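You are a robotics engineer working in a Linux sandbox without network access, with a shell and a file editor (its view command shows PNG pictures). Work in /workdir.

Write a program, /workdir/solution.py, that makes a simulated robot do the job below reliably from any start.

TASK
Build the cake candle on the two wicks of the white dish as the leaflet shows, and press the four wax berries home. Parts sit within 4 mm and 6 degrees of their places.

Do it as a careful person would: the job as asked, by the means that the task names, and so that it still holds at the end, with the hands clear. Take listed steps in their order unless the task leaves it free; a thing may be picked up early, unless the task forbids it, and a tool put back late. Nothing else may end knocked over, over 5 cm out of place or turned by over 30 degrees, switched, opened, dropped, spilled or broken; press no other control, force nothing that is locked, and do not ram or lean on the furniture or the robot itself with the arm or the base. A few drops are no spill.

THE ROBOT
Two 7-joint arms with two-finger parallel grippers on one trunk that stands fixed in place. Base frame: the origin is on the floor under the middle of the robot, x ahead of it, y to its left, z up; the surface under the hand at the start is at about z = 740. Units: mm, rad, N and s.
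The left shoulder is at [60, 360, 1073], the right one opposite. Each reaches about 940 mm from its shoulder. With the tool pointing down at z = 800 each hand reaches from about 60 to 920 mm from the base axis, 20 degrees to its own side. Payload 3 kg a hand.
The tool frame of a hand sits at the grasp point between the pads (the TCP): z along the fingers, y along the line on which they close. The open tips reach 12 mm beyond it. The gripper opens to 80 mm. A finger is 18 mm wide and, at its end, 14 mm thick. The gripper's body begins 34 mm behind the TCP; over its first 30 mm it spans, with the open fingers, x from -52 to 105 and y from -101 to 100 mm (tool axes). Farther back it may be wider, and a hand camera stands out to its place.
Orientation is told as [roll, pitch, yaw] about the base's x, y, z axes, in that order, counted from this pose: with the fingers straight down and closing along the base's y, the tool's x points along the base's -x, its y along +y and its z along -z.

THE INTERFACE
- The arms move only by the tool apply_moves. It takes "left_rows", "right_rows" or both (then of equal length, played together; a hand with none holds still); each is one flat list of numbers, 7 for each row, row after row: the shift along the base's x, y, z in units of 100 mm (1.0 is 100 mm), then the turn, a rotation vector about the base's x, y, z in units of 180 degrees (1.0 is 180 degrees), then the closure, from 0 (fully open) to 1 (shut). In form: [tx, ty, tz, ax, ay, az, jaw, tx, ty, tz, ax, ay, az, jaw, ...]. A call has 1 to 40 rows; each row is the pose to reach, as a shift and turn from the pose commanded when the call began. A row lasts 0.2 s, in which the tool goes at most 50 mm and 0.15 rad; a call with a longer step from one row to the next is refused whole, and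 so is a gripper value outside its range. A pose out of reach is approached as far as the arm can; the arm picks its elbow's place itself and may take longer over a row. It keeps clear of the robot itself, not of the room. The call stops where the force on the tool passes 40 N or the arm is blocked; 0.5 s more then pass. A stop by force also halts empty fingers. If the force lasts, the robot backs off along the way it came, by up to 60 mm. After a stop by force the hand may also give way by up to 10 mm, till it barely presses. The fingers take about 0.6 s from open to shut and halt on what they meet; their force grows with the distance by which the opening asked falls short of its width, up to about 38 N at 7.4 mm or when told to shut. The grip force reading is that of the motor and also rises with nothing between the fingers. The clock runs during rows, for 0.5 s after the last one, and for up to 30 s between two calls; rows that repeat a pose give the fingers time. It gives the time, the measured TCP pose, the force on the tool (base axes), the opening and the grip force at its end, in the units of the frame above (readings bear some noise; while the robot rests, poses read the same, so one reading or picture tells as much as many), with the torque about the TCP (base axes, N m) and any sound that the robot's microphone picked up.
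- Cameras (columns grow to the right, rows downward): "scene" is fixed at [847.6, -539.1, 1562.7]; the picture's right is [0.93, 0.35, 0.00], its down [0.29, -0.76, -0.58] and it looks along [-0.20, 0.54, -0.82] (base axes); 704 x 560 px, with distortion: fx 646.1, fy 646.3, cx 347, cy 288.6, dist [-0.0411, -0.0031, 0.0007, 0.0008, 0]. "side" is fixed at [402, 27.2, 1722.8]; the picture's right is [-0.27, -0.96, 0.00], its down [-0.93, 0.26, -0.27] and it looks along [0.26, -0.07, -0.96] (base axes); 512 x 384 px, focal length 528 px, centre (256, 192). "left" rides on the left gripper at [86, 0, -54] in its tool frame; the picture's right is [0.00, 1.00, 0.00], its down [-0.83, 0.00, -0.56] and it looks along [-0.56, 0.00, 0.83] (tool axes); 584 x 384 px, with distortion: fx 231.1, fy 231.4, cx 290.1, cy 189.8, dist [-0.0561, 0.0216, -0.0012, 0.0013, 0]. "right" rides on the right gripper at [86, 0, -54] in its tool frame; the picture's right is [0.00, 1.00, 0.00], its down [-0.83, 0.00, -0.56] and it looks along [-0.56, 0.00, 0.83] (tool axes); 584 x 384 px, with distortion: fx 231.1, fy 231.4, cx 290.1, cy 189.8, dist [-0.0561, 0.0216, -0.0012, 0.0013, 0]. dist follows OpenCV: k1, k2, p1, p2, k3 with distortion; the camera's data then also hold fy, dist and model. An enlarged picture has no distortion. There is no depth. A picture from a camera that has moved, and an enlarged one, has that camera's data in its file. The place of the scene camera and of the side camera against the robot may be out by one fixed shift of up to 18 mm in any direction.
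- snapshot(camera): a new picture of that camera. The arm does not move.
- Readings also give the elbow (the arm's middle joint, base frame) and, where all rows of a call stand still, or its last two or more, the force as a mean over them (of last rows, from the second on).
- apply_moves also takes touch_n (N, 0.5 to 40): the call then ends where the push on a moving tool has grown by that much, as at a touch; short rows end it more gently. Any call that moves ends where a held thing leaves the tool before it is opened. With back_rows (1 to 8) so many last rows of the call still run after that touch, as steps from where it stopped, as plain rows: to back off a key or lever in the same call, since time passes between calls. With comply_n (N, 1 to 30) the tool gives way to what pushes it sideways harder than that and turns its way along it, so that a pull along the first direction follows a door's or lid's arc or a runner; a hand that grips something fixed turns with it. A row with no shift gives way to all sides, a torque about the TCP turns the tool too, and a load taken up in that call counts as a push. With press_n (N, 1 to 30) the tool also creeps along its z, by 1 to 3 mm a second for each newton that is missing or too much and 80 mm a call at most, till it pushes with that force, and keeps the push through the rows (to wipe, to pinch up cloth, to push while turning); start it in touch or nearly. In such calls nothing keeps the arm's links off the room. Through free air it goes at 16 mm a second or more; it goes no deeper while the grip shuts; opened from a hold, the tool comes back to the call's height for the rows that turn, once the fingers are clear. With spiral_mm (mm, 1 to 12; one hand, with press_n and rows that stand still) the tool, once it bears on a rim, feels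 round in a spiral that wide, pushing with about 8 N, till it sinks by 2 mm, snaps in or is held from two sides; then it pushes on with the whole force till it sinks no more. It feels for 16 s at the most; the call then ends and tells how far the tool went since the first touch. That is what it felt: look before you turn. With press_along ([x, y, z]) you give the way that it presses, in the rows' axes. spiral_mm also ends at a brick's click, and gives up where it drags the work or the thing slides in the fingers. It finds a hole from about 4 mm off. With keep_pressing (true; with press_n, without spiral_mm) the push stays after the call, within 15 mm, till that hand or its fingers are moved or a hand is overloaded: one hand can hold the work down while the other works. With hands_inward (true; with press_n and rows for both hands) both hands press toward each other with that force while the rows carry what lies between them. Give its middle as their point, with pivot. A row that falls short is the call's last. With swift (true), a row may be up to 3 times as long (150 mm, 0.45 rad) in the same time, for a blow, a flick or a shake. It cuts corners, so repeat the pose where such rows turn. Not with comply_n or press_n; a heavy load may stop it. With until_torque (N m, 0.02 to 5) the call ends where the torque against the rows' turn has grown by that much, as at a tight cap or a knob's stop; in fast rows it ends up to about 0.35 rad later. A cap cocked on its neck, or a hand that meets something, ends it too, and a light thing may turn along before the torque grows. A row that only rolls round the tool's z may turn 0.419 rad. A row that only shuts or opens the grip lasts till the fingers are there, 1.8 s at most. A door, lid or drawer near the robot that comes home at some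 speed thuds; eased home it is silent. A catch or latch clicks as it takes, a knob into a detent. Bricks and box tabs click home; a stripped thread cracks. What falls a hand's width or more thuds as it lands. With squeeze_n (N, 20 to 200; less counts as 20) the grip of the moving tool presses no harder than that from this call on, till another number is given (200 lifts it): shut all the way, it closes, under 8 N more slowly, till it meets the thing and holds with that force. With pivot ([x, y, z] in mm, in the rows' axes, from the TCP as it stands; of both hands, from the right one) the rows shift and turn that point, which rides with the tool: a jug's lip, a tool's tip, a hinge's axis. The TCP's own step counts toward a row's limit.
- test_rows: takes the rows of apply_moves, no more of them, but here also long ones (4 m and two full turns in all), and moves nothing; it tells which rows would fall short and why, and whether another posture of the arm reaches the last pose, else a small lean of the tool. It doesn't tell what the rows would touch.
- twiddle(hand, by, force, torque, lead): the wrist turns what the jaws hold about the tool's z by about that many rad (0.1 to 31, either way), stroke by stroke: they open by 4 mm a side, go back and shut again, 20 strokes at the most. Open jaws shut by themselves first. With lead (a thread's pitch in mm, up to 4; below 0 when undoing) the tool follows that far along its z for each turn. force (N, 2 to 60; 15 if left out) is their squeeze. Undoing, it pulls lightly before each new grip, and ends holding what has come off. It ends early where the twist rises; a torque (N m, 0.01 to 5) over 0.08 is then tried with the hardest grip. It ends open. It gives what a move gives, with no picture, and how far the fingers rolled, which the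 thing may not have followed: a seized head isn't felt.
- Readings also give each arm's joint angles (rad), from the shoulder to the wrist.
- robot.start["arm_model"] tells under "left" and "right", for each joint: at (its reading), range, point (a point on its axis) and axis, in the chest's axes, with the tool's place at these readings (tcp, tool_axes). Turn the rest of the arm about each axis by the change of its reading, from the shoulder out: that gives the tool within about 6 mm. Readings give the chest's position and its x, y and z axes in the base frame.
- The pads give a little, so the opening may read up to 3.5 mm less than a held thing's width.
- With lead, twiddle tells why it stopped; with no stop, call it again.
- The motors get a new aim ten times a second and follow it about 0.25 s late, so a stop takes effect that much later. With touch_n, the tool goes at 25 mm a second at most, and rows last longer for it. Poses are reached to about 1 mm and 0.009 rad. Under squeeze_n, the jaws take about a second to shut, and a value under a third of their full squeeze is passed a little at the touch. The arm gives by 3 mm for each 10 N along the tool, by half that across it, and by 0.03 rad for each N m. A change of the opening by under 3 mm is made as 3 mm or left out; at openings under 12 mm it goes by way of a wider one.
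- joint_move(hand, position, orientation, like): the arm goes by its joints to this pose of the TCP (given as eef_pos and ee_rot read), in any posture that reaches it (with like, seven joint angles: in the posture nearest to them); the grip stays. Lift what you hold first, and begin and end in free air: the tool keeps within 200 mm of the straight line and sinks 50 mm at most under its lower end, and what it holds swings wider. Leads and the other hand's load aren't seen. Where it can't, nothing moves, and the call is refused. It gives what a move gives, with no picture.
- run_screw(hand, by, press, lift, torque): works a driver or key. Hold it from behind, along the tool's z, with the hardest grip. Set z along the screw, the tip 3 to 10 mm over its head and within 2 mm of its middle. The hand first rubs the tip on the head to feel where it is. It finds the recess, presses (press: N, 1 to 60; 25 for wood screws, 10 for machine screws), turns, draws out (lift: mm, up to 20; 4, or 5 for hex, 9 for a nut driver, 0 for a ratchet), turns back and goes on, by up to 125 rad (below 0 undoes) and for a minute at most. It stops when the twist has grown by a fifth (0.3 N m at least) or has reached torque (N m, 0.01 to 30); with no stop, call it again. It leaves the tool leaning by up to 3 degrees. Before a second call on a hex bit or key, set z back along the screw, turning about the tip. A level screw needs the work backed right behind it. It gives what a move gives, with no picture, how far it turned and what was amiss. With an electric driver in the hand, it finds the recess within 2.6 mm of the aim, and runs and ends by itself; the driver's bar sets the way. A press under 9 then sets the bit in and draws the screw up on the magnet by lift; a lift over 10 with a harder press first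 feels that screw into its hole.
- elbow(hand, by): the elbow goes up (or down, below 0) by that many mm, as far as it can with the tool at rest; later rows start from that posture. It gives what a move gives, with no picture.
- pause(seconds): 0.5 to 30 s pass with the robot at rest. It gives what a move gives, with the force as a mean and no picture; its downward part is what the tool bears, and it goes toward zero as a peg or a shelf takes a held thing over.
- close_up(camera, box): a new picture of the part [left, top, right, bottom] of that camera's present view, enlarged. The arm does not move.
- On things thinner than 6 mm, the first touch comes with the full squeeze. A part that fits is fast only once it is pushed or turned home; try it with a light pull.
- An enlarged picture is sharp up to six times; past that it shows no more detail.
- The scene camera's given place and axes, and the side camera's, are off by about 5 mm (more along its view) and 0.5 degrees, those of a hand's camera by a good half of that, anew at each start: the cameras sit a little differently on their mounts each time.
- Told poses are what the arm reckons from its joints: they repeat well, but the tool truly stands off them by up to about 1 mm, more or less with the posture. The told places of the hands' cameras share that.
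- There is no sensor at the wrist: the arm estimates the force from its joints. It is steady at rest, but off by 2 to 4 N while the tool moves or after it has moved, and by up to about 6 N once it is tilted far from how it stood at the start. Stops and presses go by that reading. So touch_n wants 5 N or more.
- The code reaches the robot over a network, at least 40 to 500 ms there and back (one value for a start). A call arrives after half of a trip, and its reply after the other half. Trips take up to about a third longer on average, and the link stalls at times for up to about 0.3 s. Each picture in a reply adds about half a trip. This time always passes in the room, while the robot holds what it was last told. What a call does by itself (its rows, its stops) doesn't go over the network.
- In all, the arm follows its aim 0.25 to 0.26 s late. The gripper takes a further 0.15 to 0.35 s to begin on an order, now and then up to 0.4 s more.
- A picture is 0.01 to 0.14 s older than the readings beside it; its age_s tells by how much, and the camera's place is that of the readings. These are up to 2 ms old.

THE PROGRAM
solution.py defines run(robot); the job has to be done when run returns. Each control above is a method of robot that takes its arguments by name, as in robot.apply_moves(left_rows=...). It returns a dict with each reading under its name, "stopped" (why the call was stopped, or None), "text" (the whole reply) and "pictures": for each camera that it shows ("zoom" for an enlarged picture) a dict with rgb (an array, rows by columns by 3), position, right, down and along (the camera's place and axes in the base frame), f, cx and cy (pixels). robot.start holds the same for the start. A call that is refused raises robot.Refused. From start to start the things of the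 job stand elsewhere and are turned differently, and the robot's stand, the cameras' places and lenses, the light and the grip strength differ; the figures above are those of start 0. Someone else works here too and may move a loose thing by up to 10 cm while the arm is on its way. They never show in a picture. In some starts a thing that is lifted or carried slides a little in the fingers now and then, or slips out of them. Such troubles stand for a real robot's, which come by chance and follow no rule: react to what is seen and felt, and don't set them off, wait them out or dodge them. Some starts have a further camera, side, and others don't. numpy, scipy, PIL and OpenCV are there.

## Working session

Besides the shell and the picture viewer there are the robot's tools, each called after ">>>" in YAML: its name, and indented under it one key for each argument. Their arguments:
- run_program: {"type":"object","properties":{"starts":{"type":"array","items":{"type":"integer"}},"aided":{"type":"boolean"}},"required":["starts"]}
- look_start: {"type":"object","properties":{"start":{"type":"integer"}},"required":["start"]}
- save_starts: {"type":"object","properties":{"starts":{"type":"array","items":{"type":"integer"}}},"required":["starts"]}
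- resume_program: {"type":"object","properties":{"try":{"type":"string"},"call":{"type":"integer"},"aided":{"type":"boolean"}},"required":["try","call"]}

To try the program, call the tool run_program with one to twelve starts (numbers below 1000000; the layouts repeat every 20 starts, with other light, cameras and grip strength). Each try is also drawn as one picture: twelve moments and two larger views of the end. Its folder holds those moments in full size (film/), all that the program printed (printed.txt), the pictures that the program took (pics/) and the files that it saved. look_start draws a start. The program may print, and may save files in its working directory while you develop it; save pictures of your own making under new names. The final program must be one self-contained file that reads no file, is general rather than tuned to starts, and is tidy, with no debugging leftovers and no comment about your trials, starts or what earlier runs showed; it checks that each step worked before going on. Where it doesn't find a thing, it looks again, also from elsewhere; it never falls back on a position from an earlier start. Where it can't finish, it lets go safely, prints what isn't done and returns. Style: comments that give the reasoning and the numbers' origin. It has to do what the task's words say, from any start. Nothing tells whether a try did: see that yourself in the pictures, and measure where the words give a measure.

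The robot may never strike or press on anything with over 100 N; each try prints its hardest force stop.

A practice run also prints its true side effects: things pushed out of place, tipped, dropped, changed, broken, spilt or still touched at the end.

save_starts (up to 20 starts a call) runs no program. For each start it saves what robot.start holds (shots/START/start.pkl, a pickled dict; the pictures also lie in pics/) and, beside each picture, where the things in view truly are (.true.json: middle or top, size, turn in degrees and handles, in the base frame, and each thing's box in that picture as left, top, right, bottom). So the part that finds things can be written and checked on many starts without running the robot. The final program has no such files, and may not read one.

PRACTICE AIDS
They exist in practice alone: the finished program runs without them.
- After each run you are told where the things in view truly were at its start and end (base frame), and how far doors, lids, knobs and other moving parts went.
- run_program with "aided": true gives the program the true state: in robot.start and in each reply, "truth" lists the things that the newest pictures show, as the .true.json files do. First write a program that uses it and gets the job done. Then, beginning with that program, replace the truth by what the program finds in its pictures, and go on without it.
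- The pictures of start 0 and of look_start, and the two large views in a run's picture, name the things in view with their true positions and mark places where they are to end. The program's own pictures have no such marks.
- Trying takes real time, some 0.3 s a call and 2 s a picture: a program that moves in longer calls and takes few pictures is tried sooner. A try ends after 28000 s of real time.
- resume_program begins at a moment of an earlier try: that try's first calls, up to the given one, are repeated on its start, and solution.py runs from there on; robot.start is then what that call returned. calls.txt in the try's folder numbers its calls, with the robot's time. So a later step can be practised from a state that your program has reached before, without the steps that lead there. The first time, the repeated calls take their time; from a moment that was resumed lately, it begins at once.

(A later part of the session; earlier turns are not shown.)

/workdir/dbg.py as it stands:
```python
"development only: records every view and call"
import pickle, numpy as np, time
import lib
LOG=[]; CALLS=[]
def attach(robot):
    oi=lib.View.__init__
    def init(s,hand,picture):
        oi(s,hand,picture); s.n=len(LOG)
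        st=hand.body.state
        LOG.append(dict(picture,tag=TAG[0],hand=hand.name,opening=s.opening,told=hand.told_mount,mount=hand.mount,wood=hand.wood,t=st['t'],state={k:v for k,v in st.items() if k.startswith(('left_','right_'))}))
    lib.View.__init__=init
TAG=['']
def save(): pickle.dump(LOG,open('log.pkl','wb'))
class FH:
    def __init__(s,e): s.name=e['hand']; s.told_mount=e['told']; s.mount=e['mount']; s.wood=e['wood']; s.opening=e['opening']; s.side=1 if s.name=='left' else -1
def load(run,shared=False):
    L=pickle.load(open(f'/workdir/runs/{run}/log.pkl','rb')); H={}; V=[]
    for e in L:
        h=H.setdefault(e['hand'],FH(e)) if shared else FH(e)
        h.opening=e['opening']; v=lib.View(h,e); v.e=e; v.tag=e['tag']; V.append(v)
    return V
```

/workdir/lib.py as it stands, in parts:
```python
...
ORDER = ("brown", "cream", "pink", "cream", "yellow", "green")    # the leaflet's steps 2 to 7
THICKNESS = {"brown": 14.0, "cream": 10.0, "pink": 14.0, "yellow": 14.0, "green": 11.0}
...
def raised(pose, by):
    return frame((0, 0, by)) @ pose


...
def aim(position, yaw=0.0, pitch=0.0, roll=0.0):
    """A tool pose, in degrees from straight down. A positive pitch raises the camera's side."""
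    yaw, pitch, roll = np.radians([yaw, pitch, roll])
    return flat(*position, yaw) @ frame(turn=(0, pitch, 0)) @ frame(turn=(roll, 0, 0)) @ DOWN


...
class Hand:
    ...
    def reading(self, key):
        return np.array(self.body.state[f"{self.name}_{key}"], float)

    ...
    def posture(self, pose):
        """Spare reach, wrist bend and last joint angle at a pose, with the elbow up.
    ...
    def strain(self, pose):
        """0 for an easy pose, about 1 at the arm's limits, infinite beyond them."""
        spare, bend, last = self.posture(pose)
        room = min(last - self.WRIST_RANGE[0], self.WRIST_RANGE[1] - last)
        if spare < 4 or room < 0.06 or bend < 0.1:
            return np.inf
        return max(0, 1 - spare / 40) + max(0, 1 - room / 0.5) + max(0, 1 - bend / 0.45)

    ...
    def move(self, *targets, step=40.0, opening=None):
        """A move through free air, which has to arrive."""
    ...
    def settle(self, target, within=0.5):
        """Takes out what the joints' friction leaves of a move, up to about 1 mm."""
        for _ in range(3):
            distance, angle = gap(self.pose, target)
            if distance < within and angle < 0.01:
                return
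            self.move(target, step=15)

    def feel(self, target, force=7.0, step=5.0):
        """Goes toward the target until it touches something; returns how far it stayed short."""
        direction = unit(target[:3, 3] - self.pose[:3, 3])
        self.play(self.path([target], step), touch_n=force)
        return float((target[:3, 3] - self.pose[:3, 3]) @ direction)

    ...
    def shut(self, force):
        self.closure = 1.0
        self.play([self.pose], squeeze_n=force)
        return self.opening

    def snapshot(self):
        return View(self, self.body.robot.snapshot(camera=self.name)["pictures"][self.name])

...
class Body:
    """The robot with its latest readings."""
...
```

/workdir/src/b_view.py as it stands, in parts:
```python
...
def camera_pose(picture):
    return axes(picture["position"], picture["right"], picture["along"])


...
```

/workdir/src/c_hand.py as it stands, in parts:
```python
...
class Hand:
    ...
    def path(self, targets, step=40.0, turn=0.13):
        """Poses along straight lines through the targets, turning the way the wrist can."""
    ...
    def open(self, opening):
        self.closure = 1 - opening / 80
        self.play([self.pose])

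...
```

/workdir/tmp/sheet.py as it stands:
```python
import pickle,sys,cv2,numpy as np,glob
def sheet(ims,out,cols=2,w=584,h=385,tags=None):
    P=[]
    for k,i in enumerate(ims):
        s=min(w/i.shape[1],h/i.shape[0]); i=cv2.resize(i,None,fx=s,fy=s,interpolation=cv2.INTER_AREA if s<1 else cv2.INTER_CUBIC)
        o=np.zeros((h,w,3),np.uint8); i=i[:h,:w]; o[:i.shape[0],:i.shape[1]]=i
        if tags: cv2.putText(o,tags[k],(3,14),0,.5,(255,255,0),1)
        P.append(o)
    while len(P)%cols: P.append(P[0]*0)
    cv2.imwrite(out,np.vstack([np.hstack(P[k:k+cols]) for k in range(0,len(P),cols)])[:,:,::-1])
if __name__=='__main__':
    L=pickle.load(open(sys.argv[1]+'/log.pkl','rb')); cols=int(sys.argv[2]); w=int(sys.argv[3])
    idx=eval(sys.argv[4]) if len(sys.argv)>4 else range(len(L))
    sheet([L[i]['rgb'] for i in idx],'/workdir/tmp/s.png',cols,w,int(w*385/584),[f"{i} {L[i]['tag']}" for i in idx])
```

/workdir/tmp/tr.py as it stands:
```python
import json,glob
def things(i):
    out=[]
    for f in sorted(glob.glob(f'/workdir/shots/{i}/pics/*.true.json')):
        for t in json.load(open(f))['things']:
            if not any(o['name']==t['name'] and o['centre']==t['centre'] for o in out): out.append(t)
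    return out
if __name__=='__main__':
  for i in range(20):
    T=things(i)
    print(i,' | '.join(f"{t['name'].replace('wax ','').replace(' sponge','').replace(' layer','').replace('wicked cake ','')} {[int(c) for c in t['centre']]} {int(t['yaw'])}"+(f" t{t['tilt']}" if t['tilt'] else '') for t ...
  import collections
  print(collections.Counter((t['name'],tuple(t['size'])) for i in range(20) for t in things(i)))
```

```bash
cd /workdir; python tmp/sheet.py runs/011_start0 4 440; python tmp/tr.py | cut -c1-520; cat tmp/g1.py tmp/g2.py tmp/g3.py
```

```text
0 berry block [740, -15, 748] -90 | brown [675, 143, 747] -164 | green icing [681, -266, 746] 72 | pink [466, -216, 747] -151 | blackberry [775, 60, 749] -116 t87 | blackberry [770, -212, 749] 177 t87 | cream [677, -152, 745] -174 | cream [454, -44, 745] -114 | strawberry [831, 9, 750] 8 t110 | strawberry [838, -196, 750] -179 t118 | dish [635, -15, 787] -90 | yellow [528, 162, 747] 119
1 brown [783, 109, 747] -153 | green icing [817, -283, 746] -61 | pink [504, -310, 747] -127 | blackberry [860, -15, 749] 172 t87 | blackberry [617, -117, 749] 67 t87 | cream [558, -184, 745] 162 | cream [533, -52, 745] 136 | strawberry [677, -184, 750] 92 t110 | strawberry [695, -276, 750] -172 t118 | dish [691, -62, 787] -86 | yellow [543, 92, 747] 36
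2 brown [640, 327, 747] -171 | green icing [656, -113, 746] 6 | pink [435, -98, 747] 56 | blackberry [796, 77, 749] -13 t87 | blackberry [814, 277, 749] -3 t87 | cream [514, 35, 745] -163 | cream [524, 176, 745] -102 | strawberry [438, 202, 750] 108 t110 | strawberry [647, 1, 750] -34 t118 | dish [651, 141, 787] -89 | yellow [479, 329, 747] -61
3 berry block [690, 85, 748] -90 | brown [690, 266, 747] -77 | green icing [652, -76, 746] 172 | pink [445, -122, 747] -1 | blackberry [506, 28, 749] 179 t87 | blackberry [403, 39, 749] 131 t87 | cream [465, -36, 745] -3 | cream [476, 171, 745] 132 | strawberry [472, 233, 750] 77 t110 | strawberry [773, 74, 750] -12 t118 | dish [604, 75, 787] -92 | yellow [430, 303, 747] 1
4 brown [771, 161, 747] -90 | green icing [708, -201, 746] -177 | pink [544, -253, 747] -27 | blackberry [634, 103, 749] 118 t87 | blackberry [432, -126, 749] -75 t87 | cream [521, -148, 745] -8 | cream [547, 174, 745] -85 | strawberry [561, 60, 750] 103 t110 | strawberry [684, -139, 750] 4 t118 | dish [647, -22, 787] -91 | yellow [465, -7, 747] -63
5 berry block [740, -15, 748] -90 | brown [661, 209, 747] 2 | green icing [782, -181, 746] 147 | pink [527, -216, 747] -5 | blackberry [821, 61, 749] 45 t87 | blackberry [711, 131, 749] 136 t87 | cream [510, -139, 745] 0 | cream [506, 184, 745] -162 | strawberry [444, 82, 750] -33 t110 | strawberry [621, 130, 750] 0 t118 | dish [638, -58, 787] -94 | yellow [468, -39, 747] 142
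6 berry block [690, 35, 748] -90 | brown [642, 257, 747] -2 | green icing [625, -186, 746] -86 | pink [456, -165, 747] -165 | blackberry [426, 64, 749] 128 t87 | blackberry [762, -138, 749] 104 t87 | cream [430, -45, 745] 102 | cream [469, 126, 745] -1 | strawberry [762, -51, 750] 58 t110 | strawberry [542, -25, 750] -64 t118 | dish [610, 115, 787] -90 | yellow [478, 249, 747] -17
7 brown [748, 340, 747] 138 | green icing [763, -22, 746] 147 | pink [487, -20, 747] 157 | blackberry [465, 185, 749] 172 t87 | blackberry [644, -54, 749] -107 t87 | cream [509, 87, 745] 4 | cream [474, 309, 745] 60 | strawberry [796, 66, 750] -141 t110 | strawberry [765, 253, 750] -19 t118 | dish [649, 135, 787] -85 | yellow [589, 316, 747] -78
8 brown [601, 222, 747] 19 | green icing [673, -136, 746] 32 | pink [498, -174, 747] -84 | blackberry [731, -22, 749] -77 t87 | blackberry [704, 258, 749] 83 t87 | cream [447, -55, 745] -179 | cream [436, 137, 745] -129 | strawberry [444, 87, 750] -74 t110 | strawberry [499, 36, 750] -27 t118 | dish [589, 65, 787] -87 | yellow [430, 248, 747] -7
9 brown [669, 235, 747] 25 | green icing [638, -43, 746] 80 | pink [408, -193, 747] 85 | blackberry [810, 145, 749] -90 t87 | blackberry [802, -27, 749] -82 t87 | cream [508, 44, 745] -104 | cream [502, 188, 745] 7 | strawberry [704, -159, 750] -1 t110 | strawberry [739, -82, 750] -91 t118 | dish [528, -181, 787] -89 | yellow [506, 266, 747] 0
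10 berry block [690, 85, 748] -90 | brown [653, 251, 747] 21 | green icing [613, -148, 746] 112 | pink [453, -112, 747] -8 | blackberry [471, 275, 749] -74 t87 | blackberry [735, -101, 749] -159 t87 | cream [469, -6, 745] 167 | cream [392, 258, 745] -87 | strawberry [760, 137, 750] 62 t110 | strawberry [514, 278, 750] -159 t118 | dish [599, 48, 787] -89 | yellow [454, 107, 747] -42
11 berry block [690, -65, 748] -90 | brown [701, 109, 747] -123 | green icing [687, -290, 746] 121 | pink [476, -267, 747] 4 | blackberry [599, 60, 749] 100 t87 | blackberry [743, -52, 749] 43 t87 | cream [447, -189, 745] 1 | cream [474, 51, 745] 0 | strawberry [499, -106, 750] 88 t110 | strawberry [498, -3, 750] 85 t118 | dish [602, -98, 787] -94 | yellow [473, 140, 747] 4
12 brown [750, 213, 747] -1 | green icing [830, -135, 746] 46 | pink [471, -211, 747] -137 | blackberry [728, 278, 749] 7 t87 | blackberry [579, 46, 749] -5 t87 | cream [536, -63, 745] -40 | cream [531, 118, 745] 1 | strawberry [872, 192, 750] -3 t110 | strawberry [853, 69, 750] 9 t118 | dish [699, 55, 787] -81 | yellow [547, 234, 747] 1
13 brown [679, 202, 747] -8 | green icing [693, -128, 746] 49 | pink [559, -213, 747] -47 | blackberry [388, -28, 749] -73 t87 | blackberry [493, -27, 749] 76 t87 | cream [438, -96, 745] 0 | cream [428, 61, 745] 28 | strawberry [552, -95, 750] -88 t110 | strawberry [727, 277, 750] 29 t118 | dish [595, 47, 787] -90 | yellow [502, 221, 747] -92
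14 brown [693, 227, 747] 153 | green icing [498, 18, 746] 162 | pink [566, -127, 747] 101 | blackberry [742, -89, 749] -29 t87 | blackberry [833, -99, 749] -127 t87 | cream [762, -189, 745] -136 | cream [537, 163, 745] -1 | strawberry [548, 94, 750] -143 t110 | strawberry [790, 45, 750] 7 t118 | dish [635, 35, 787] -90 | yellow [530, 253, 747] -15
15 brown [608, 121, 747] 2 | green icing [593, -234, 746] -83 | pink [462, -261, 747] 0 | blackberry [696, -254, 749] -14 t87 | blackberry [675, -195, 749] 72 t87 | cream [464, -174, 745] 1 | cream [411, 0, 745] -74 | strawberry [422, -117, 750] -50 t110 | strawberry [720, 146, 750] 40 t118 | dish [560, -33, 787] 121 | yellow [450, 130, 747] 16
16 brown [611, 215, 747] -168 | green icing [638, -155, 746] 172 | pink [434, -171, 747] 177 | blackberry [766, -39, 749] -86 t87 | blackberry [534, -99, 759] 102 t87 | cream [501, -65, 745] -16 | cream [431, 157, 745] -4 | strawberry [584, 91, 750] 47 t110 | strawberry [627, -72, 750] 84 t118 | dish [459, 60, 787] 175 | yellow [440, 261, 747] 4
17 berry block [690, 85, 748] -90 | brown [720, 277, 747] 62 | green icing [736, -110, 746] 154 | pink [433, -156, 747] 66 | blackberry [587, 261, 749] -147 t87 | blackberry [772, 15, 749] 75 t87 | cream [459, -43, 745] 1 | cream [436, 157, 745] 92 | strawberry [606, -56, 750] -162 t110 | strawberry [499, 82, 750] -140 t118 | dish [599, 91, 787] -96 | yellow [483, 294, 747] 146
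18 berry block [690, 35, 748] -90 | brown [693, 204, 747] 80 | green icing [694, -161, 746] -57 | pink [461, -207, 747] -104 | blackberry [583, -78, 749] 159 t87 | blackberry [492, 115, 749] 106 t87 | cream [466, -96, 745] -7 | cream [498, 203, 745] -5 | strawberry [394, -80, 750] -176 t57 | strawberry [768, -22, 750] 20 t118 | dish [589, 57, 787] -92 | yellow [423, 82, 747] 106
19 brown [674, 182, 747] -40 | green icing [692, -193, 746] -113 | pink [558, -236, 747] -175 | blackberry [458, 86, 749] 72 t87 | blackberry [473, -99, 749] -99 t87 | cream [499, -163, 745] 1 | cream [497, -6, 745] -134 | strawberry [793, 108, 750] 90 t110 | strawberry [411, 149, 750] 158 t118 | dish [646, 7, 787] -100 | yellow [530, 171, 747] 19
import sys; sys.path.insert(0,'/workdir')
from geo import *
np.set_printoptions(precision=3,suppress=True,linewidth=150)
L=pickle.load(open('runs/006_start0/log.pkl','rb')); V=[View(p) for p in L]
obj={'ice':([681,-266,740],72,[120,50,11]),'pink':([466,-216,740],-151,[120,50,14]),'rim':([635,-15,740],-90,[162,88,7])}
use=[(i,'ice') for i in(0,1,2,3,4,15)]+[(i,'pink') for i in(5,6,7,8,9,10,15)]
names=['ice','pink']
x=np.r_[np.zeros(6),*[np.r_[obj[n][0][:2],np.radians(obj[n][1]),obj[n][2]] for n in names]]
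def model(x,n):
    k=6+6*names.index(n); P,N=rect(120,50,0); P=P*[x[k+3]/120,x[k+4]/50,1]+[0,0,x[k+5]]; T=frame([x[k],x[k+1],740],[0,0,x[k+2]]); return put(T,P),N@T[:3,:3].T
def cam(x,i): return V[i].told@frame(x[:3],x[3:6]/100)
for reach in(4,3,2,1,.7,.7):
    O=[]
    for i,n in use:
        V[i].T=cam(x,i); P,N=model(x,n); O.append(edges(V[i],P,np.cross(N,[0,0,1]),N,reach))
    def res(x,split=False):
        r=[(np.sum((V[i].px(model(x,n)[0],cam(x,i))-m)*nn,1)/sc)[ok] for (i,n),(m,nn,ok,sc) in zip(use,O)]
        return r if split else np.concatenate(r+[x[:3]*.01,x[3:6]*.05])
    x=least_squares(res,x,loss='cauchy',f_scale=reach/4).x
print(x[:6],x[6:12],x[12:18],sep='\n')
for u,r in zip(use,res(x,True)): print(u,len(r),np.round(np.median(np.abs(r)),3) if len(r) else '')
np.save('tmp/cal6.npy',x)
# rectified top views
def ortho(v,T,w,h,s=10):
    g=np.stack(np.meshgrid(np.arange(-w*s,w*s)/s,np.arange(-h*s,h*s)/s,[0.]),-1)[:,:,0]
    uv=v.px(put(T,g)).astype(np.float32); return cv2.remap(v.rgb,uv[...,0],uv[...,1],cv2.INTER_CUBIC)
for i in range(len(V)): V[i].T=cam(x,i)
ims=[ortho(V[4],frame([x[6],x[7],740+x[11]],[0,0,x[8]]),65,8),ortho(V[1],frame([x[6],x[7],740+x[11]],[0,0,x[8]]),65,8),ortho(V[6],frame([x[12],x[13],740+x[17]],[0,0,x[14]]),65,8),
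 ortho(V[15],frame([677,-152,750],[0,0,np.radians(-174)]),65,30)]
a=np.vstack(ims).copy()
for m in range(-60,61,10): cv2.line(a,(650+m*10,0),(650+m*10,12),(255,0,0),1); cv2.line(a,(650+m*10,150),(650+m*10,170),(255,0,0),1); cv2.line(a,(650+m*10,470),(650+m*10,490),(255,0,0),1)
cv2.imwrite('tmp/a.png',a[:,:,::-1])
import sys; sys.path.insert(0,'/workdir')
from geo import *
np.set_printoptions(precision=3,suppress=True,linewidth=150)
L=pickle.load(open('runs/006_start0/log.pkl','rb')); V=[View(p) for p in L]
x=np.load('tmp/cal6.npy')
for v in V: v.T=v.told@frame(x[:3],x[3:6]/100)
def ortho(v,T,w,h,s=10):
    g=np.stack(np.meshgrid(np.arange(-w*s,w*s)/s,np.arange(-h*s,h*s)/s,[0.]),-1)[:,:,0]
    uv=v.px(put(T,g)).astype(np.float32); return cv2.remap(v.rgb,uv[...,0],uv[...,1],cv2.INTER_CUBIC)
def grid(a,s,w,h,st=10):
    a=a.copy()
    for m in range(-w//st*st,w+1,st): cv2.line(a,(int((w+m)*s),0),(int((w+m)*s),6),(255,0,0),1)
    for m in range(-h//st*st,h+1,st): cv2.line(a,(0,int((h+m)*s)),(6,int((h+m)*s)),(255,0,0),1)
    return a
# gold line
use=[17,18,19,20]
def gold(p):
    P,N=rect(150,76,0,r=8); P=P*[p[3]/150,p[4]/76,1]; T=frame([p[0],p[1],p[5]],[0,0,p[2]]); return put(T,P),N@T[:3,:3].T
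p=np.array([635,-15,-np.pi/2,150,76,748])
for reach in(4,3,2,1):
    O=[]
    for i in use:
        v=V[i]; P,N=gold(p); s=np.arange(-reach,reach,.05); c=v.at(v.px(P[:,None]+s[None,:,None]*N[:,None])); g=c[...,0]-c[...,2]
        g=g-np.maximum(g[:,:1],g[:,-1:]); k=g.argmax(1); O.append((v.px(P+s[k,None]*N),(g.max(1)>8)&v.inside(v.px(P))))
    def res(p):
        P,N=gold(p); return np.concatenate([np.sum((V[i].plane(m,p[5])-P)*N,1)[ok] for i,(m,ok) in zip(use,O)])
    r=least_squares(res,p,loss='cauchy',f_scale=.3); p=r.x
print(p,np.median(abs(r.fun)),len(r.fun))
ims=[grid(ortho(V[i],frame([p[0],p[1],p[5]],[0,0,p[2]]),90,50,4),4,90,50) for i in(17,19)]
side=[]
for i in(17,18,20):
    v=V[i]
    for sg in(1,-1):
        w=np.array([p[0],p[1]+30*sg,790.]); d=v.T[:3,3]-w; d[2]=0; d=unit(d); T=np.eye(4); T[:3,:3]=np.c_[np.cross([0,0,1],d),[0,0,-1],d]; T[:3,3]=w
        a=grid(ortho(v,T,10,50,6),6,10,50); cv2.line(a,(60,0),(60,15),(0,0,255),1); side.append(a)
cv2.imwrite('tmp/a.png',np.hstack([np.vstack(ims),np.vstack([np.hstack(side),np.zeros((200,720,3),np.uint8)])])[:,:,::-1])
import sys; sys.path.insert(0,'/workdir')
from geo import *
from scipy import ndimage as ndi
np.set_printoptions(precision=2,suppress=True,linewidth=150)
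L=pickle.load(open('runs/006_start0/log.pkl','rb')); V=[View(p) for p in L]
x=np.load('tmp/cal6.npy')
for v in V: v.T=v.told@frame(x[:3],x[3:6]/100)
def sd2(h,r,poly):
    P=np.stack([h,r],-1)[...,None,:]; A=poly[:-1]; B=poly[1:]; e=B-A
    t=np.clip(np.sum((P-A)*e,-1)/np.sum(e*e,-1),0,1); d=np.linalg.norm(P-A-t[...,None]*e,axis=-1).min(-1)
    ins=(h>poly[0,0])&(h<poly[-1,0])&(r<np.interp(h,poly[:,0],poly[:,1])); return np.where(ins,-d,d)
for kind,idx,c0,az,el in[('black',range(21,27),[770,-212,749],0,3),('straw',range(27,33),[838,-196,750],140,-25)]:
    R=[]
    for i in idx:
        v=V[i]; l=np.log(v.img+4)
        f=(l[...,2]-l[...,1]) if kind=='black' else (v.img[...,0]-1.15*v.img[...,1])
        if kind=='black': f=v.img[...,2]-.75*v.img[...,1]
        f=f.astype(np.float32); lab,n=ndi.label(f>(f[150:230,250:330].mean()+np.median(f))/2); m=ndi.binary_fill_holes(lab==np.bincount(lab[150:230,250:330].ravel())[1:].argmax()+1)
        c=max(cv2.findContours(m.astype(np.uint8),cv2.RETR_EXTERNAL,cv2.CHAIN_APPROX_NONE)[0],key=len)[::5,0].astype(float)
        R.append((v.T[:3,3],v.rays(c),i,c))
    H=np.array([2,4,6,8,10,12,14,16,17.5]) if kind=='black' else np.array([1.5,3,4.5,6,9,12,15,18,20,21.5])
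    r0=np.array([8,9,9.3,9.3,9,8.5,7.5,5.5,4]) if kind=='black' else np.array([8,9,10,10,9.5,8.5,7,5.5,4.5,3])
    def poly(p): return np.array([[-p[5],0],[-p[5]+.001,p[7]],[-p[5]+1,p[6]],[0,p[6]],[.001,p[8]],*zip(H,p[10:10+len(H)]),[p[9],0]])
    def res(p):
        a=np.array([np.cos(p[3])*np.cos(p[4]),np.sin(p[3])*np.cos(p[4]),np.sin(p[4])]); out=[]; off=p[10+len(H):].reshape(-1,3)
        for k,(o,d,_,_) in enumerate(R):
            o=o+off[k]; t=(d@(p[:3]-o))[:,None]+np.arange(-18,18,.5); X=o+t[...,None]*d[:,None]-p[:3]; h=X@a; r=np.linalg.norm(X-h[...,None]*a,axis=-1)
            out.append(sd2(h,r,poly(p)).min(1))
        return np.concatenate(out+[off.ravel()*1.,np.diff(p[10:10+len(H)],2)*.3])
    a=np.radians([az,el]); ax=np.array([np.cos(a[0])*np.cos(a[1]),np.sin(a[0])*np.cos(a[1]),np.sin(a[1])])
    p=np.r_[np.array(c0)-ax*6,a,8,2.5,1.7,7,19 if kind=='black' else 23,r0,np.zeros(18)]
    r=least_squares(res,p,loss='soft_l1',f_scale=.3,max_nfev=25); p=r.x
    print(kind,p[:3],np.degrees(p[3:5]),np.median(abs(r.fun))); print(poly(p).T); print(p[10+len(H):])Traceback (most recent call last):
  File "/workdir/tmp/tr.py", line 13, in <module>
    print(collections.Counter((t['name'],tuple(t['size'])) for i in range(20) for t in things(i)))
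          ~~~~~~~~~~~~~~~~~~~^^^^^^^^^^^^^^^^^^^^^^^^^^^^^^^^^^^^^^^^^^^^^^^^^^^^^^^^^^^^^^^^^^^^
    self.update(iterable, **kwds)
    ~~~~~~~~~~~^^^^^^^^^^^^^^^^^^
    _count_elements(self, iterable)
    ~~~~~~~~~~~~~~~^^^^^^^^^^^^^^^^
  File "/workdir/tmp/tr.py", line 13, in <genexpr>
    print(collections.Counter((t['name'],tuple(t['size'])) for i in range(20) for t in things(i)))
                                               ~^^^^^^^^
KeyError: 'size'
```

View /workdir/tmp/s.png

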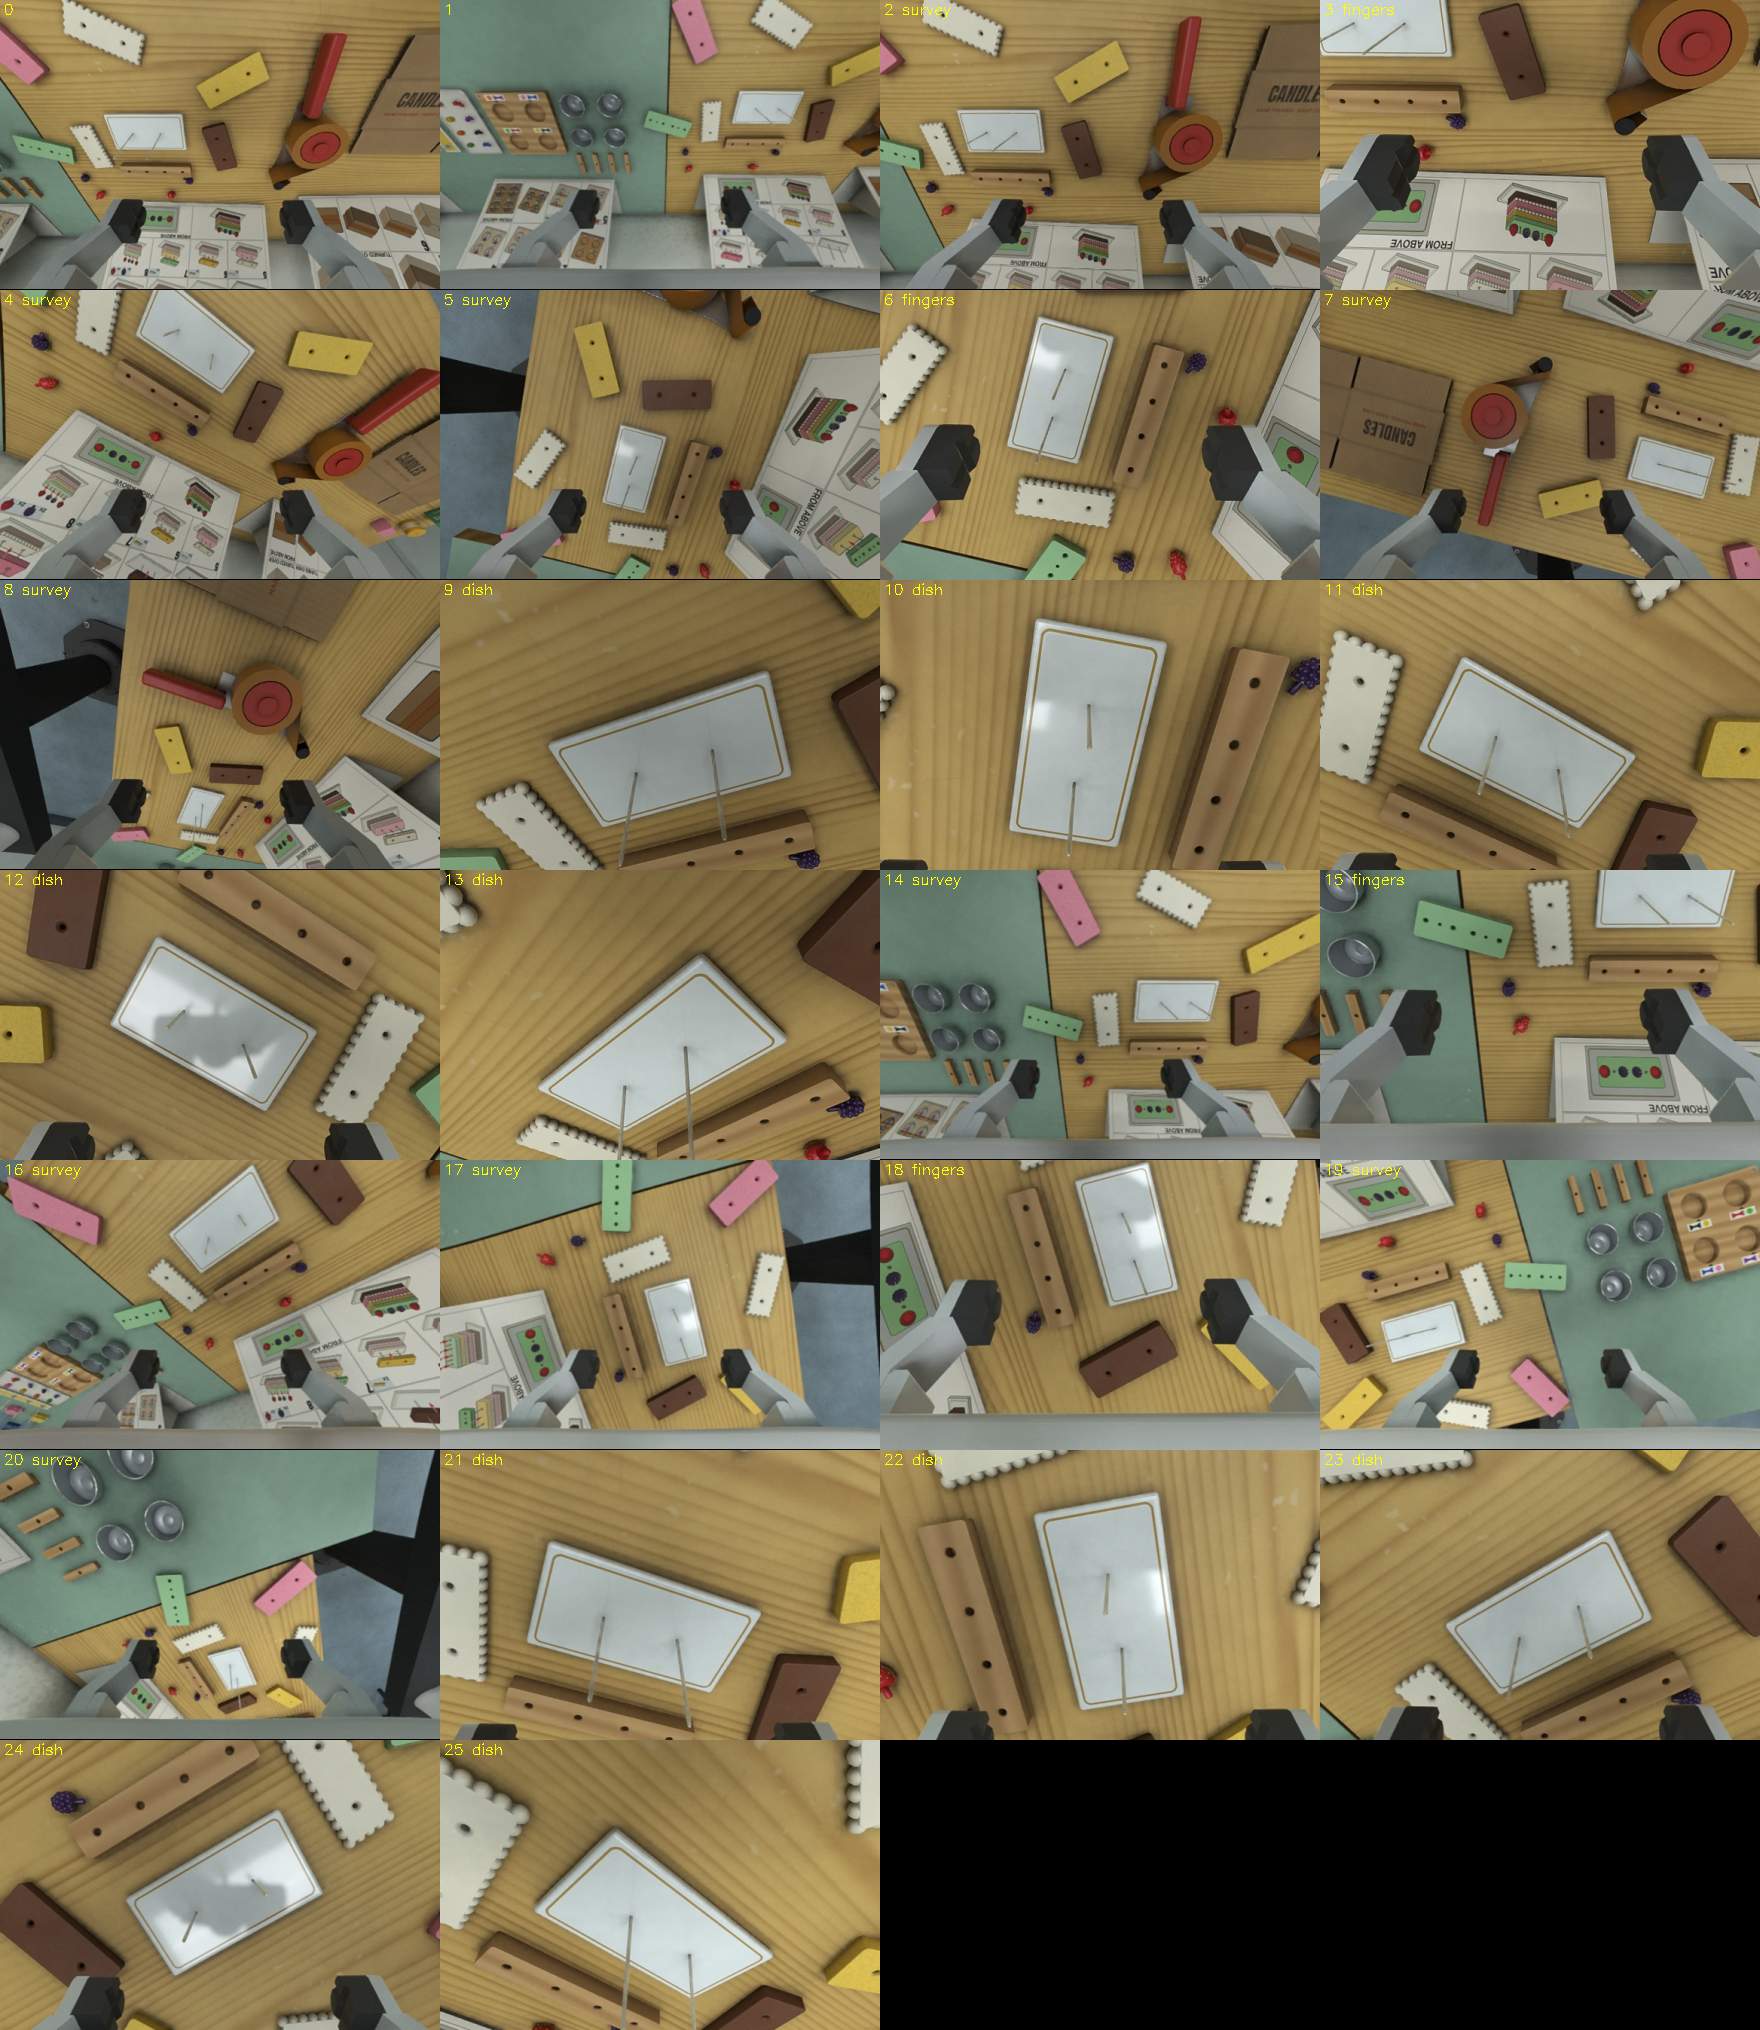

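View /workdir/start0/pics/000_scene.png

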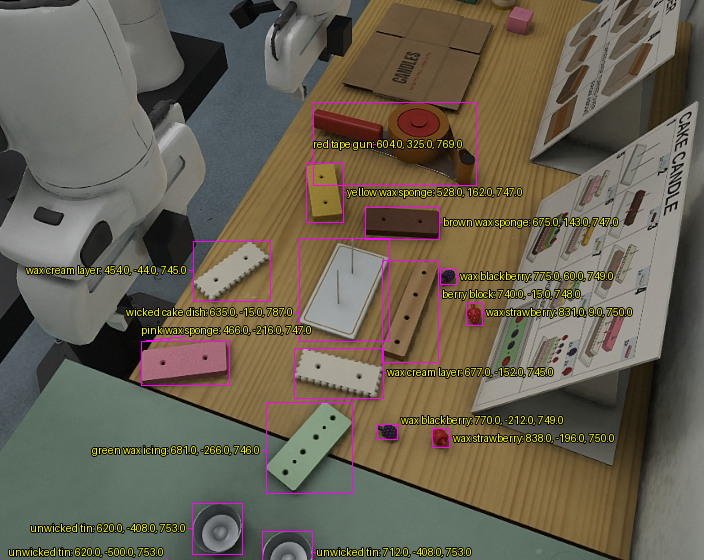

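```bash
cd /workdir; python -c "
import sys; sys.path.insert(0,'tmp')
from tr import things
for t in things(4): print(t)
import pickle
s=pickle.load(open('shots/4/start.pkl','rb')); print(s.keys())
import numpy as np, lib
for i in range(0,40,3):
    s=pickle.load(open(f'shots/{i}/start.pkl','rb'))
    o=[]
    for h in ('left','right'):
        p=s['pictures'][h]; r,pi,y=np.degrees(s[h+'_ee_rot']); T=np.linalg.inv(lib.aim(s[h+'_eef_pos'],y,pi,r))@lib.camera_pose(p)
        o.append((np.round(T[:3,3],1).tolist(),np.round(T[:3,2],2).tolist(),round(p['f']),p['rgb'].shape[:2],np.round(s[h+'_eef_pos']).tolist()))
    print(i,o)
"; cat runs/008_start0/calls.txt | cut -c1-200 | head -40
```

```text
{'name': 'wicked cake dish', 'centre': [647.0, -22.0, 787.0], 'size': [162.0, 88.0, 95.0], 'yaw': -91.0, 'tilt': 0, 'foot_top_z': [740.0, 835.0], 'box': [66, 151, 181, 212]}
{'name': 'brown wax sponge', 'centre': [771.0, 161.0, 747.0], 'size': [120.0, 50.0, 14.0], 'yaw': -90.0, 'tilt': 0, 'foot_top_z': [740.0, 754.0], 'box': [211, 220, 277, 244]}
{'name': 'wax cream layer', 'centre': [521.0, -148.0, 745.0], 'size': [120.0, 50.0, 10.0], 'yaw': -8.0, 'tilt': 0, 'foot_top_z': [740.0, 750.0], 'box': [-13, 45, 40, 141]}
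{'name': 'pink wax sponge', 'centre': [544.0, -253.0, 747.0], 'size': [120.0, 50.0, 14.0], 'yaw': -27.0, 'tilt': 0, 'foot_top_z': [740.0, 754.0]}
{'name': 'wax cream layer', 'centre': [547.0, 174.0, 745.0], 'size': [120.0, 50.0, 10.0], 'yaw': -85.0, 'tilt': 0, 'foot_top_z': [740.0, 750.0], 'box': [189, 92, 281, 136]}
{'name': 'yellow wax sponge', 'centre': [465.0, -7.0, 747.0], 'size': [120.0, 50.0, 14.0], 'yaw': -63.0, 'tilt': 0, 'foot_top_z': [740.0, 754.0], 'box': [21, -9, 132, 91]}
{'name': 'green wax icing', 'centre': [708.0, -201.0, 746.0], 'size': [120.0, 50.0, 11.0], 'yaw': -177.0, 'tilt': 0, 'foot_top_z': [740.0, 751.0], 'box': [5, 175, 78, 231]}
{'name': 'wax strawberry', 'centre': [561.0, 60.0, 750.0], 'size': [20.0, 20.0, 32.0], 'yaw': 103.0, 'tilt': 110, 'foot_top_z': [731.0, 769.0], 'box': [145, 118, 168, 135]}
{'name': 'wax blackberry', 'centre': [634.0, 103.0, 749.0], 'size': [19.0, 19.0, 28.0], 'yaw': 118.0, 'tilt': 87, 'foot_top_z': [739.0, 760.0], 'box': [190, 164, 206, 178]}
{'name': 'wax blackberry', 'centre': [432.0, -126.0, 749.0], 'size': [19.0, 19.0, 28.0], 'yaw': -75.0, 'tilt': 87, 'foot_top_z': [739.0, 760.0]}
{'name': 'wax strawberry', 'centre': [684.0, -139.0, 750.0], 'size': [20.0, 20.0, 32.0], 'yaw': 4.0, 'tilt': 118, 'foot_top_z': [731.0, 770.0], 'box': [61, 190, 77, 202]}
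{'name': 'red tape gun', 'centre': [603.0, 326.0, 769.0], 'size': [307.0, 125.0, 58.0], 'yaw': 0.0, 'tilt': 0, 'foot_top_z': [740.0, 798.0], 'handles': [[510.0, 308.0, 769.0]], 'box': [298, 29, 389, 248]}
{'name': 'brown carton right wall', 'centre': [570.0, 505.0, 744.0], 'moves': 'turns', 'axis': [-1.0, 0.0, 0.0], 'pivot': [570.0, 570.0, 743.0], 'now': 2.0, 'shut_open': [90.0, 0.0], 'box': [412, 96, 435, 161]}
{'name': 'brown carton right bottom flap', 'centre': [490.0, 505.0, 744.0], 'handles': [[465.0, 526.0, 743.0]], 'moves': 'turns', 'axis': [0.0, 1.0, -0.03], 'pivot': [523.0, 505.0, 744.0], 'now': -0.0, 'shut_open': [90.0, 0.0], 'box': [436, 39, 457, 94]}
{'name': 'brown carton right top flap', 'centre': [650.0, 505.0, 744.0], 'handles': [[675.0, 505.0, 744.0]], 'moves': 'turns', 'axis': [0.0, -1.0, 0.03], 'pivot': [617.0, 505.0, 744.0], 'now': -0.0, 'shut_open': [90.0, 0.0], 'box': [403, 164, 415, 196]}
{'name': 'brown carton back wall', 'centre': [570.0, 535.0, 750.0], 'moves': 'turns', 'axis': [-1.0, 0.0, 0.0], 'pivot': [570.0, 440.0, 748.0], 'now': 178.0, 'shut_open': [90.0, 0.0], 'box': [412, 93, 582, 164]}
dict_keys(['stopped', 'text', 't', 'left_eef_pos', 'left_ee_rot', 'left_wrist_force', 'left_moment', 'left_gripper_width', 'left_finger_force', 'left_joint angles', 'left_elbow', 'right_eef_pos', 'right_ee_rot', 'right_wrist_force', 'right_moment', 'right_gripper_width', 'right_finger_force', 'right_joint angles', 'right_elbow', 'chest position', 'chest axes', 'pictures', 'arm_model'])
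0 [([86.3, 0.1, -54.2], [-0.56, -0.0, 0.83], 231, (384, 584), [531.0, 134.0, 1013.0]), ([85.4, -0.4, -53.6], [-0.56, -0.0, 0.83], 231, (384, 584), [552.0, -290.0, 1098.0])]
3 [([86.2, 0.1, -54.2], [-0.56, -0.0, 0.83], 231, (384, 584), [480.0, 212.0, 1055.0]), ([87.0, -0.5, -54.0], [-0.56, -0.0, 0.83], 231, (384, 584), [506.0, -161.0, 1053.0])]
6 [([86.5, -0.1, -54.0], [-0.56, -0.0, 0.83], 231, (384, 584), [476.0, 263.0, 1066.0]), ([87.1, -0.3, -54.5], [-0.56, -0.0, 0.83], 231, (384, 584), [571.0, -165.0, 1111.0])]
9 [([86.2, -0.2, -54.1], [-0.56, -0.0, 0.83], 231, (384, 584), [545.0, 161.0, 1092.0]), ([85.7, -0.9, -54.3], [-0.56, -0.0, 0.83], 231, (384, 584), [548.0, -210.0, 1014.0])]
12 [([86.3, -0.4, -54.1], [-0.56, 0.0, 0.83], 231, (384, 584), [473.0, 247.0, 1091.0]), ([86.8, -0.9, -54.2], [-0.56, 0.0, 0.83], 231, (384, 584), [601.0, -224.0, 1118.0])]
15 [([86.2, 0.2, -54.3], [-0.56, 0.0, 0.83], 231, (384, 584), [614.0, 153.0, 1083.0]), ([85.4, -0.2, -54.6], [-0.56, -0.0, 0.83], 231, (384, 584), [455.0, -316.0, 1061.0])]
18 [([86.1, -0.2, -53.8], [-0.56, 0.0, 0.83], 231, (384, 584), [583.0, 238.0, 1104.0]), ([85.4, 0.5, -54.2], [-0.56, 0.0, 0.83], 231, (384, 584), [458.0, -251.0, 1067.0])]
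21 [([86.3, -0.0, -54.4], [-0.56, 0.0, 0.83], 231, (384, 584), [516.0, 112.0, 1012.0]), ([87.1, -0.0, -54.3], [-0.56, 0.0, 0.83], 231, (384, 584), [473.0, -378.0, 1073.0])]
24 [([86.3, -0.0, -54.1], [-0.56, -0.0, 0.83], 231, (384, 584), [470.0, 208.0, 1109.0]), ([86.9, -0.3, -54.5], [-0.56, -0.0, 0.83], 231, (384, 584), [457.0, -265.0, 1065.0])]
27 [([85.9, -0.0, -54.5], [-0.56, 0.0, 0.83], 231, (384, 584), [472.0, 313.0, 1095.0]), ([85.6, -0.6, -54.3], [-0.56, 0.0, 0.83], 231, (384, 584), [479.0, -77.0, 1033.0])]
30 [([86.1, 0.0, -54.2], [-0.56, 0.0, 0.83], 231, (384, 584), [486.0, 346.0, 1090.0]), ([86.3, -1.0, -54.1], [-0.56, 0.0, 0.83], 231, (384, 584), [547.0, -111.0, 1015.0])]
33 [([85.8, -0.5, -54.4], [-0.56, 0.0, 0.83], 231, (384, 584), [605.0, 310.0, 1098.0]), ([86.5, -0.8, -54.1], [-0.56, 0.0, 0.83], 231, (384, 584), [567.0, -234.0, 1052.0])]
36 [([85.9, 0.1, -54.6], [-0.56, 0.0, 0.83], 231, (384, 584), [619.0, 207.0, 1077.0]), ([85.5, -0.4, -54.1], [-0.56, -0.0, 0.83], 231, (384, 584), [515.0, -190.0, 1049.0])]
39 [([86.5, 0.3, -54.4], [-0.56, 0.0, 0.83], 231, (384, 584), [581.0, 272.0, 1093.0]), ([85.7, 1.1, -54.4], [-0.56, 0.0, 0.83], 231, (384, 584), [600.0, -224.0, 1094.0])]
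1 1.6 s apply_moves
2 4.0 s apply_moves
3 5.1 s apply_moves
4 6.1 s apply_moves
5 6.9 s apply_moves
6 7.0 s close_up
7 8.5 s apply_moves
8 8.6 s close_up
9 10.1 s apply_moves
10 13.8 s apply_moves
11 14.6 s apply_moves
12 18.2 s apply_moves
13 18.4 s close_up
14 19.7 s apply_moves
15 19.8 s close_up
16 21.9 s apply_moves
17 22.7 s apply_moves
18 22.8 s close_up
19 23.0 s snapshot
20 24.5 s apply_moves
21 24.6 s close_up
22 25.9 s apply_moves
23 26.9 s apply_moves
24 27.1 s close_up
25 28.6 s apply_moves
26 30.7 s apply_moves
27 30.8 s close_up
28 34.3 s apply_moves
29 34.5 s close_up
```

```bash
cd /workdir; cat > solution.py <<'EOF'
import sys; sys.path.insert(0,'/workdir')
from lib import *
import dbg
def run(robot):
    dbg.attach(robot); b=Body(robot)
    T=robot.start['truth']
    try:
      for h in b.hands: h.move(aim((480,420*h.side,1050)))
      D=[t for t in T if 'dish' in t['name']][0]; z=748.
      used=[]
      for name in ORDER:
        t=[t for t in T if name in t['name'] and 'wax' in t['name'] and t['centre'] not in used][0]; used.append(t['centre'])
        th=THICKNESS[name]; h=b.hands[0 if t['centre'][1]>0 else 1]
        c=t['centre']
        G=min([aim((c[0],c[1],753.5),t['yaw']+k) for k in(0,180)],key=lambda p:h.strain(p)+abs(h.posture(p)[2]+.8)*.01)
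        P=min([aim((D['centre'][0],D['centre'][1],z+13.5),D['yaw']+k) for k in(0,180)],key=lambda p:h.strain(p)+abs(h.posture(p)[2]+.8)*.01)
        h.move(raised(G,160),opening=64); h.move(raised(G,15)); h.settle(raised(G,15)); s=h.feel(G); w=h.shut(30)
        hi=890-P[2,3]
        h.move(raised(G,890-753)); h.move(raised(P,hi)); A=raised(P,835+13.5+5-P[2,3]); h.move(A); h.settle(A)
        short=h.feel(P,6,4)
        print(name,h.name,'grip',w,'short',round(short,1),h.reading('wrist_force'),b.state['stopped'])
        if short>3: h.move(raised(h.pose,3))
        dbg.TAG[0]=name; h.snapshot()
        h.open(64); print('  ',b.state['text'][-150:].replace('\n',' ') if 'sound' in b.state['text'] else '', [k for k in b.state if not k.startswith(('left','right'))] if name=='brown' else '')
        h.move(raised(P,hi)); h.snapshot()
        h.move(aim((480,380*h.side,1000))); z+=th
    finally: dbg.save()
EOF
```

```text
(no output)
```

>>> run_program:
  starts: [4]
  aided: true

```text
start 4: the program ran to its end; ended at 152 s after 112 calls; force stops 0; side effects: none; picture: runs/012_start4/film.png
truly, at the start (base frame, mm): wicked cake dish middle [647.0, -22.0, 787.0], turned -91.0 degrees; brown wax sponge middle [771.0, 161.0, 747.0], turned -90.0 degrees; wax cream layer middle [521.0, -148.0, 745.0], turned -8.0 degrees; pink wax sponge middle [544.0, -253.0, 747.0], turned -27.0 degrees; wax cream layer middle [547.0, 174.0, 745.0], turned -85.0 degrees; yellow wax sponge middle [465.0, -7.0, 747.0], turned -63.0 degrees; green wax icing middle [708.0, -201.0, 746.0], turned -177.0 degrees; wax strawberry middle [561.0, 60.0, 750.0], turned 103.0 degrees; wax blackberry middle [634.0, 103.0, 749.0], turned 118.0 degrees; wax blackberry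 middle [432.0, -126.0, 749.0], turned -75.0 degrees; wax strawberry middle [684.0, -139.0, 750.0], turned 4.0 degrees; red tape gun middle [603.0, 326.0, 769.0], turned 0.0 degrees; brown carton right wall middle [570.0, 505.0, 744.0], turned to 2.0 degrees (shut 90.0, open 0.0); brown carton right bottom flap middle [490.0, 505.0, 744.0], turned to -0.0 degrees (shut 90.0, open 0.0); brown carton right top flap middle [650.0, 505.0, 744.0], turned to -0.0 degrees (shut 90.0, open 0.0); brown carton back wall middle [570.0, 535.0, 750.0], turned to 178.0 degrees (shut 90.0, open 0.0)
truly, at the end (base frame, mm): wicked cake dish middle [647.0, -21.0, 787.0], turned -91.0 degrees; brown wax sponge middle [648.0, -21.0, 756.0], turned -91.0 degrees; wax cream layer middle [647.0, -21.0, 768.0], turned 89.0 degrees; pink wax sponge middle [647.0, -21.0, 780.0], turned 89.0 degrees; wax cream layer middle [647.0, -23.0, 792.0], turned -91.0 degrees; yellow wax sponge middle [647.0, -22.0, 804.0], turned -91.0 degrees; green wax icing middle [647.0, -21.0, 816.0], turned -91.0 degrees; wax strawberry middle [561.0, 60.0, 750.0], turned 103.0 degrees; wax blackberry middle [634.0, 103.0, 749.0], turned 118.0 degrees; wax blackberry middle [432.0, -126.0, 749.0], turned -75.0 degrees; wax strawberry middle [684.0, -139.0, 750.0], turned 4.0 degrees; red tape gun middle [603.0, 326.0, 769.0], turned 0.0 degrees; brown carton right bottom flap middle [490.0, 505.0, 744.0], turned to -0.0 degrees (shut 90.0, open 0.0); unwicked tin middle [620.0, -408.0, 753.0], turned -90.0 degrees; brown carton back bottom flap middle [486.0, 535.0, 750.0], turned to 0.0 degrees (shut 90.0, open 0.0); brown carton right wall middle [570.0, 505.0, 744.0], turned to 2.0 degrees (shut 90.0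, open 0.0)
truly, parts that move: brown carton right wall turns from 90 (shut) to 0 (open) degrees: 2 at the start, 2 to 2 on the way, 2 at the end; brown carton right bottom flap turns from 90 (shut) to 0 (open) degrees: -0 at the start, -0 to -0 on the way, -0 at the end; brown carton right top flap turns from 90 (shut) to 0 (open) degrees: -0 at the start, -0 to -0 on the way, -0 at the end; brown carton back wall turns from 90 (shut) to 0 (open) degrees: 178 at the start, 178 to 178 on the way, 178 at the end; brown carton back bottom flap turns from 90 (shut) to 0 (open) degrees: 0 at the start, 0 to 0 on the way, 0 at the end
brown left grip 49.7 short 28.0 [-0.3  0.   1. ] stopped in row 19 (left hand): the force on the tool changed by as much as was asked; the commanded pose now lies on the row's line, as far along as the tool got
    ['stopped', 'text', 't', 'chest position', 'chest axes', 'truth', 'pictures']
cream right grip 49.3 short 14.2 [0.4 0.5 2.8] stopped in row 18 (right hand): the force on the tool changed by as much as was asked; the commanded pose now lies on the row's line, as far along as the tool got
    
pink right grip 49.7 short 3.8 [1.2 0.1 1.7] stopped in row 17 (right hand): the force on the tool changed by as much as was asked; the commanded pose now lies on the row's line, as far along as the tool got
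    
cream left grip 49.3 short 1.4 [-1.8 -0.3  2.7] stopped in row 14 (left hand): the force on the tool changed by as much as was asked; the commanded pose now lies on the row's line, as far along as the tool got
    
yellow right grip 49.7 short 0.7 [ 0.2 -0.3  5.3] None
    
green right grip 49.7 short 1.1 [-0.2  1.5  2. ] stopped in row 8 (right hand): the force on the tool changed by as much as was asked; the commanded pose now lies on the row's line, as far along as the tool got
```

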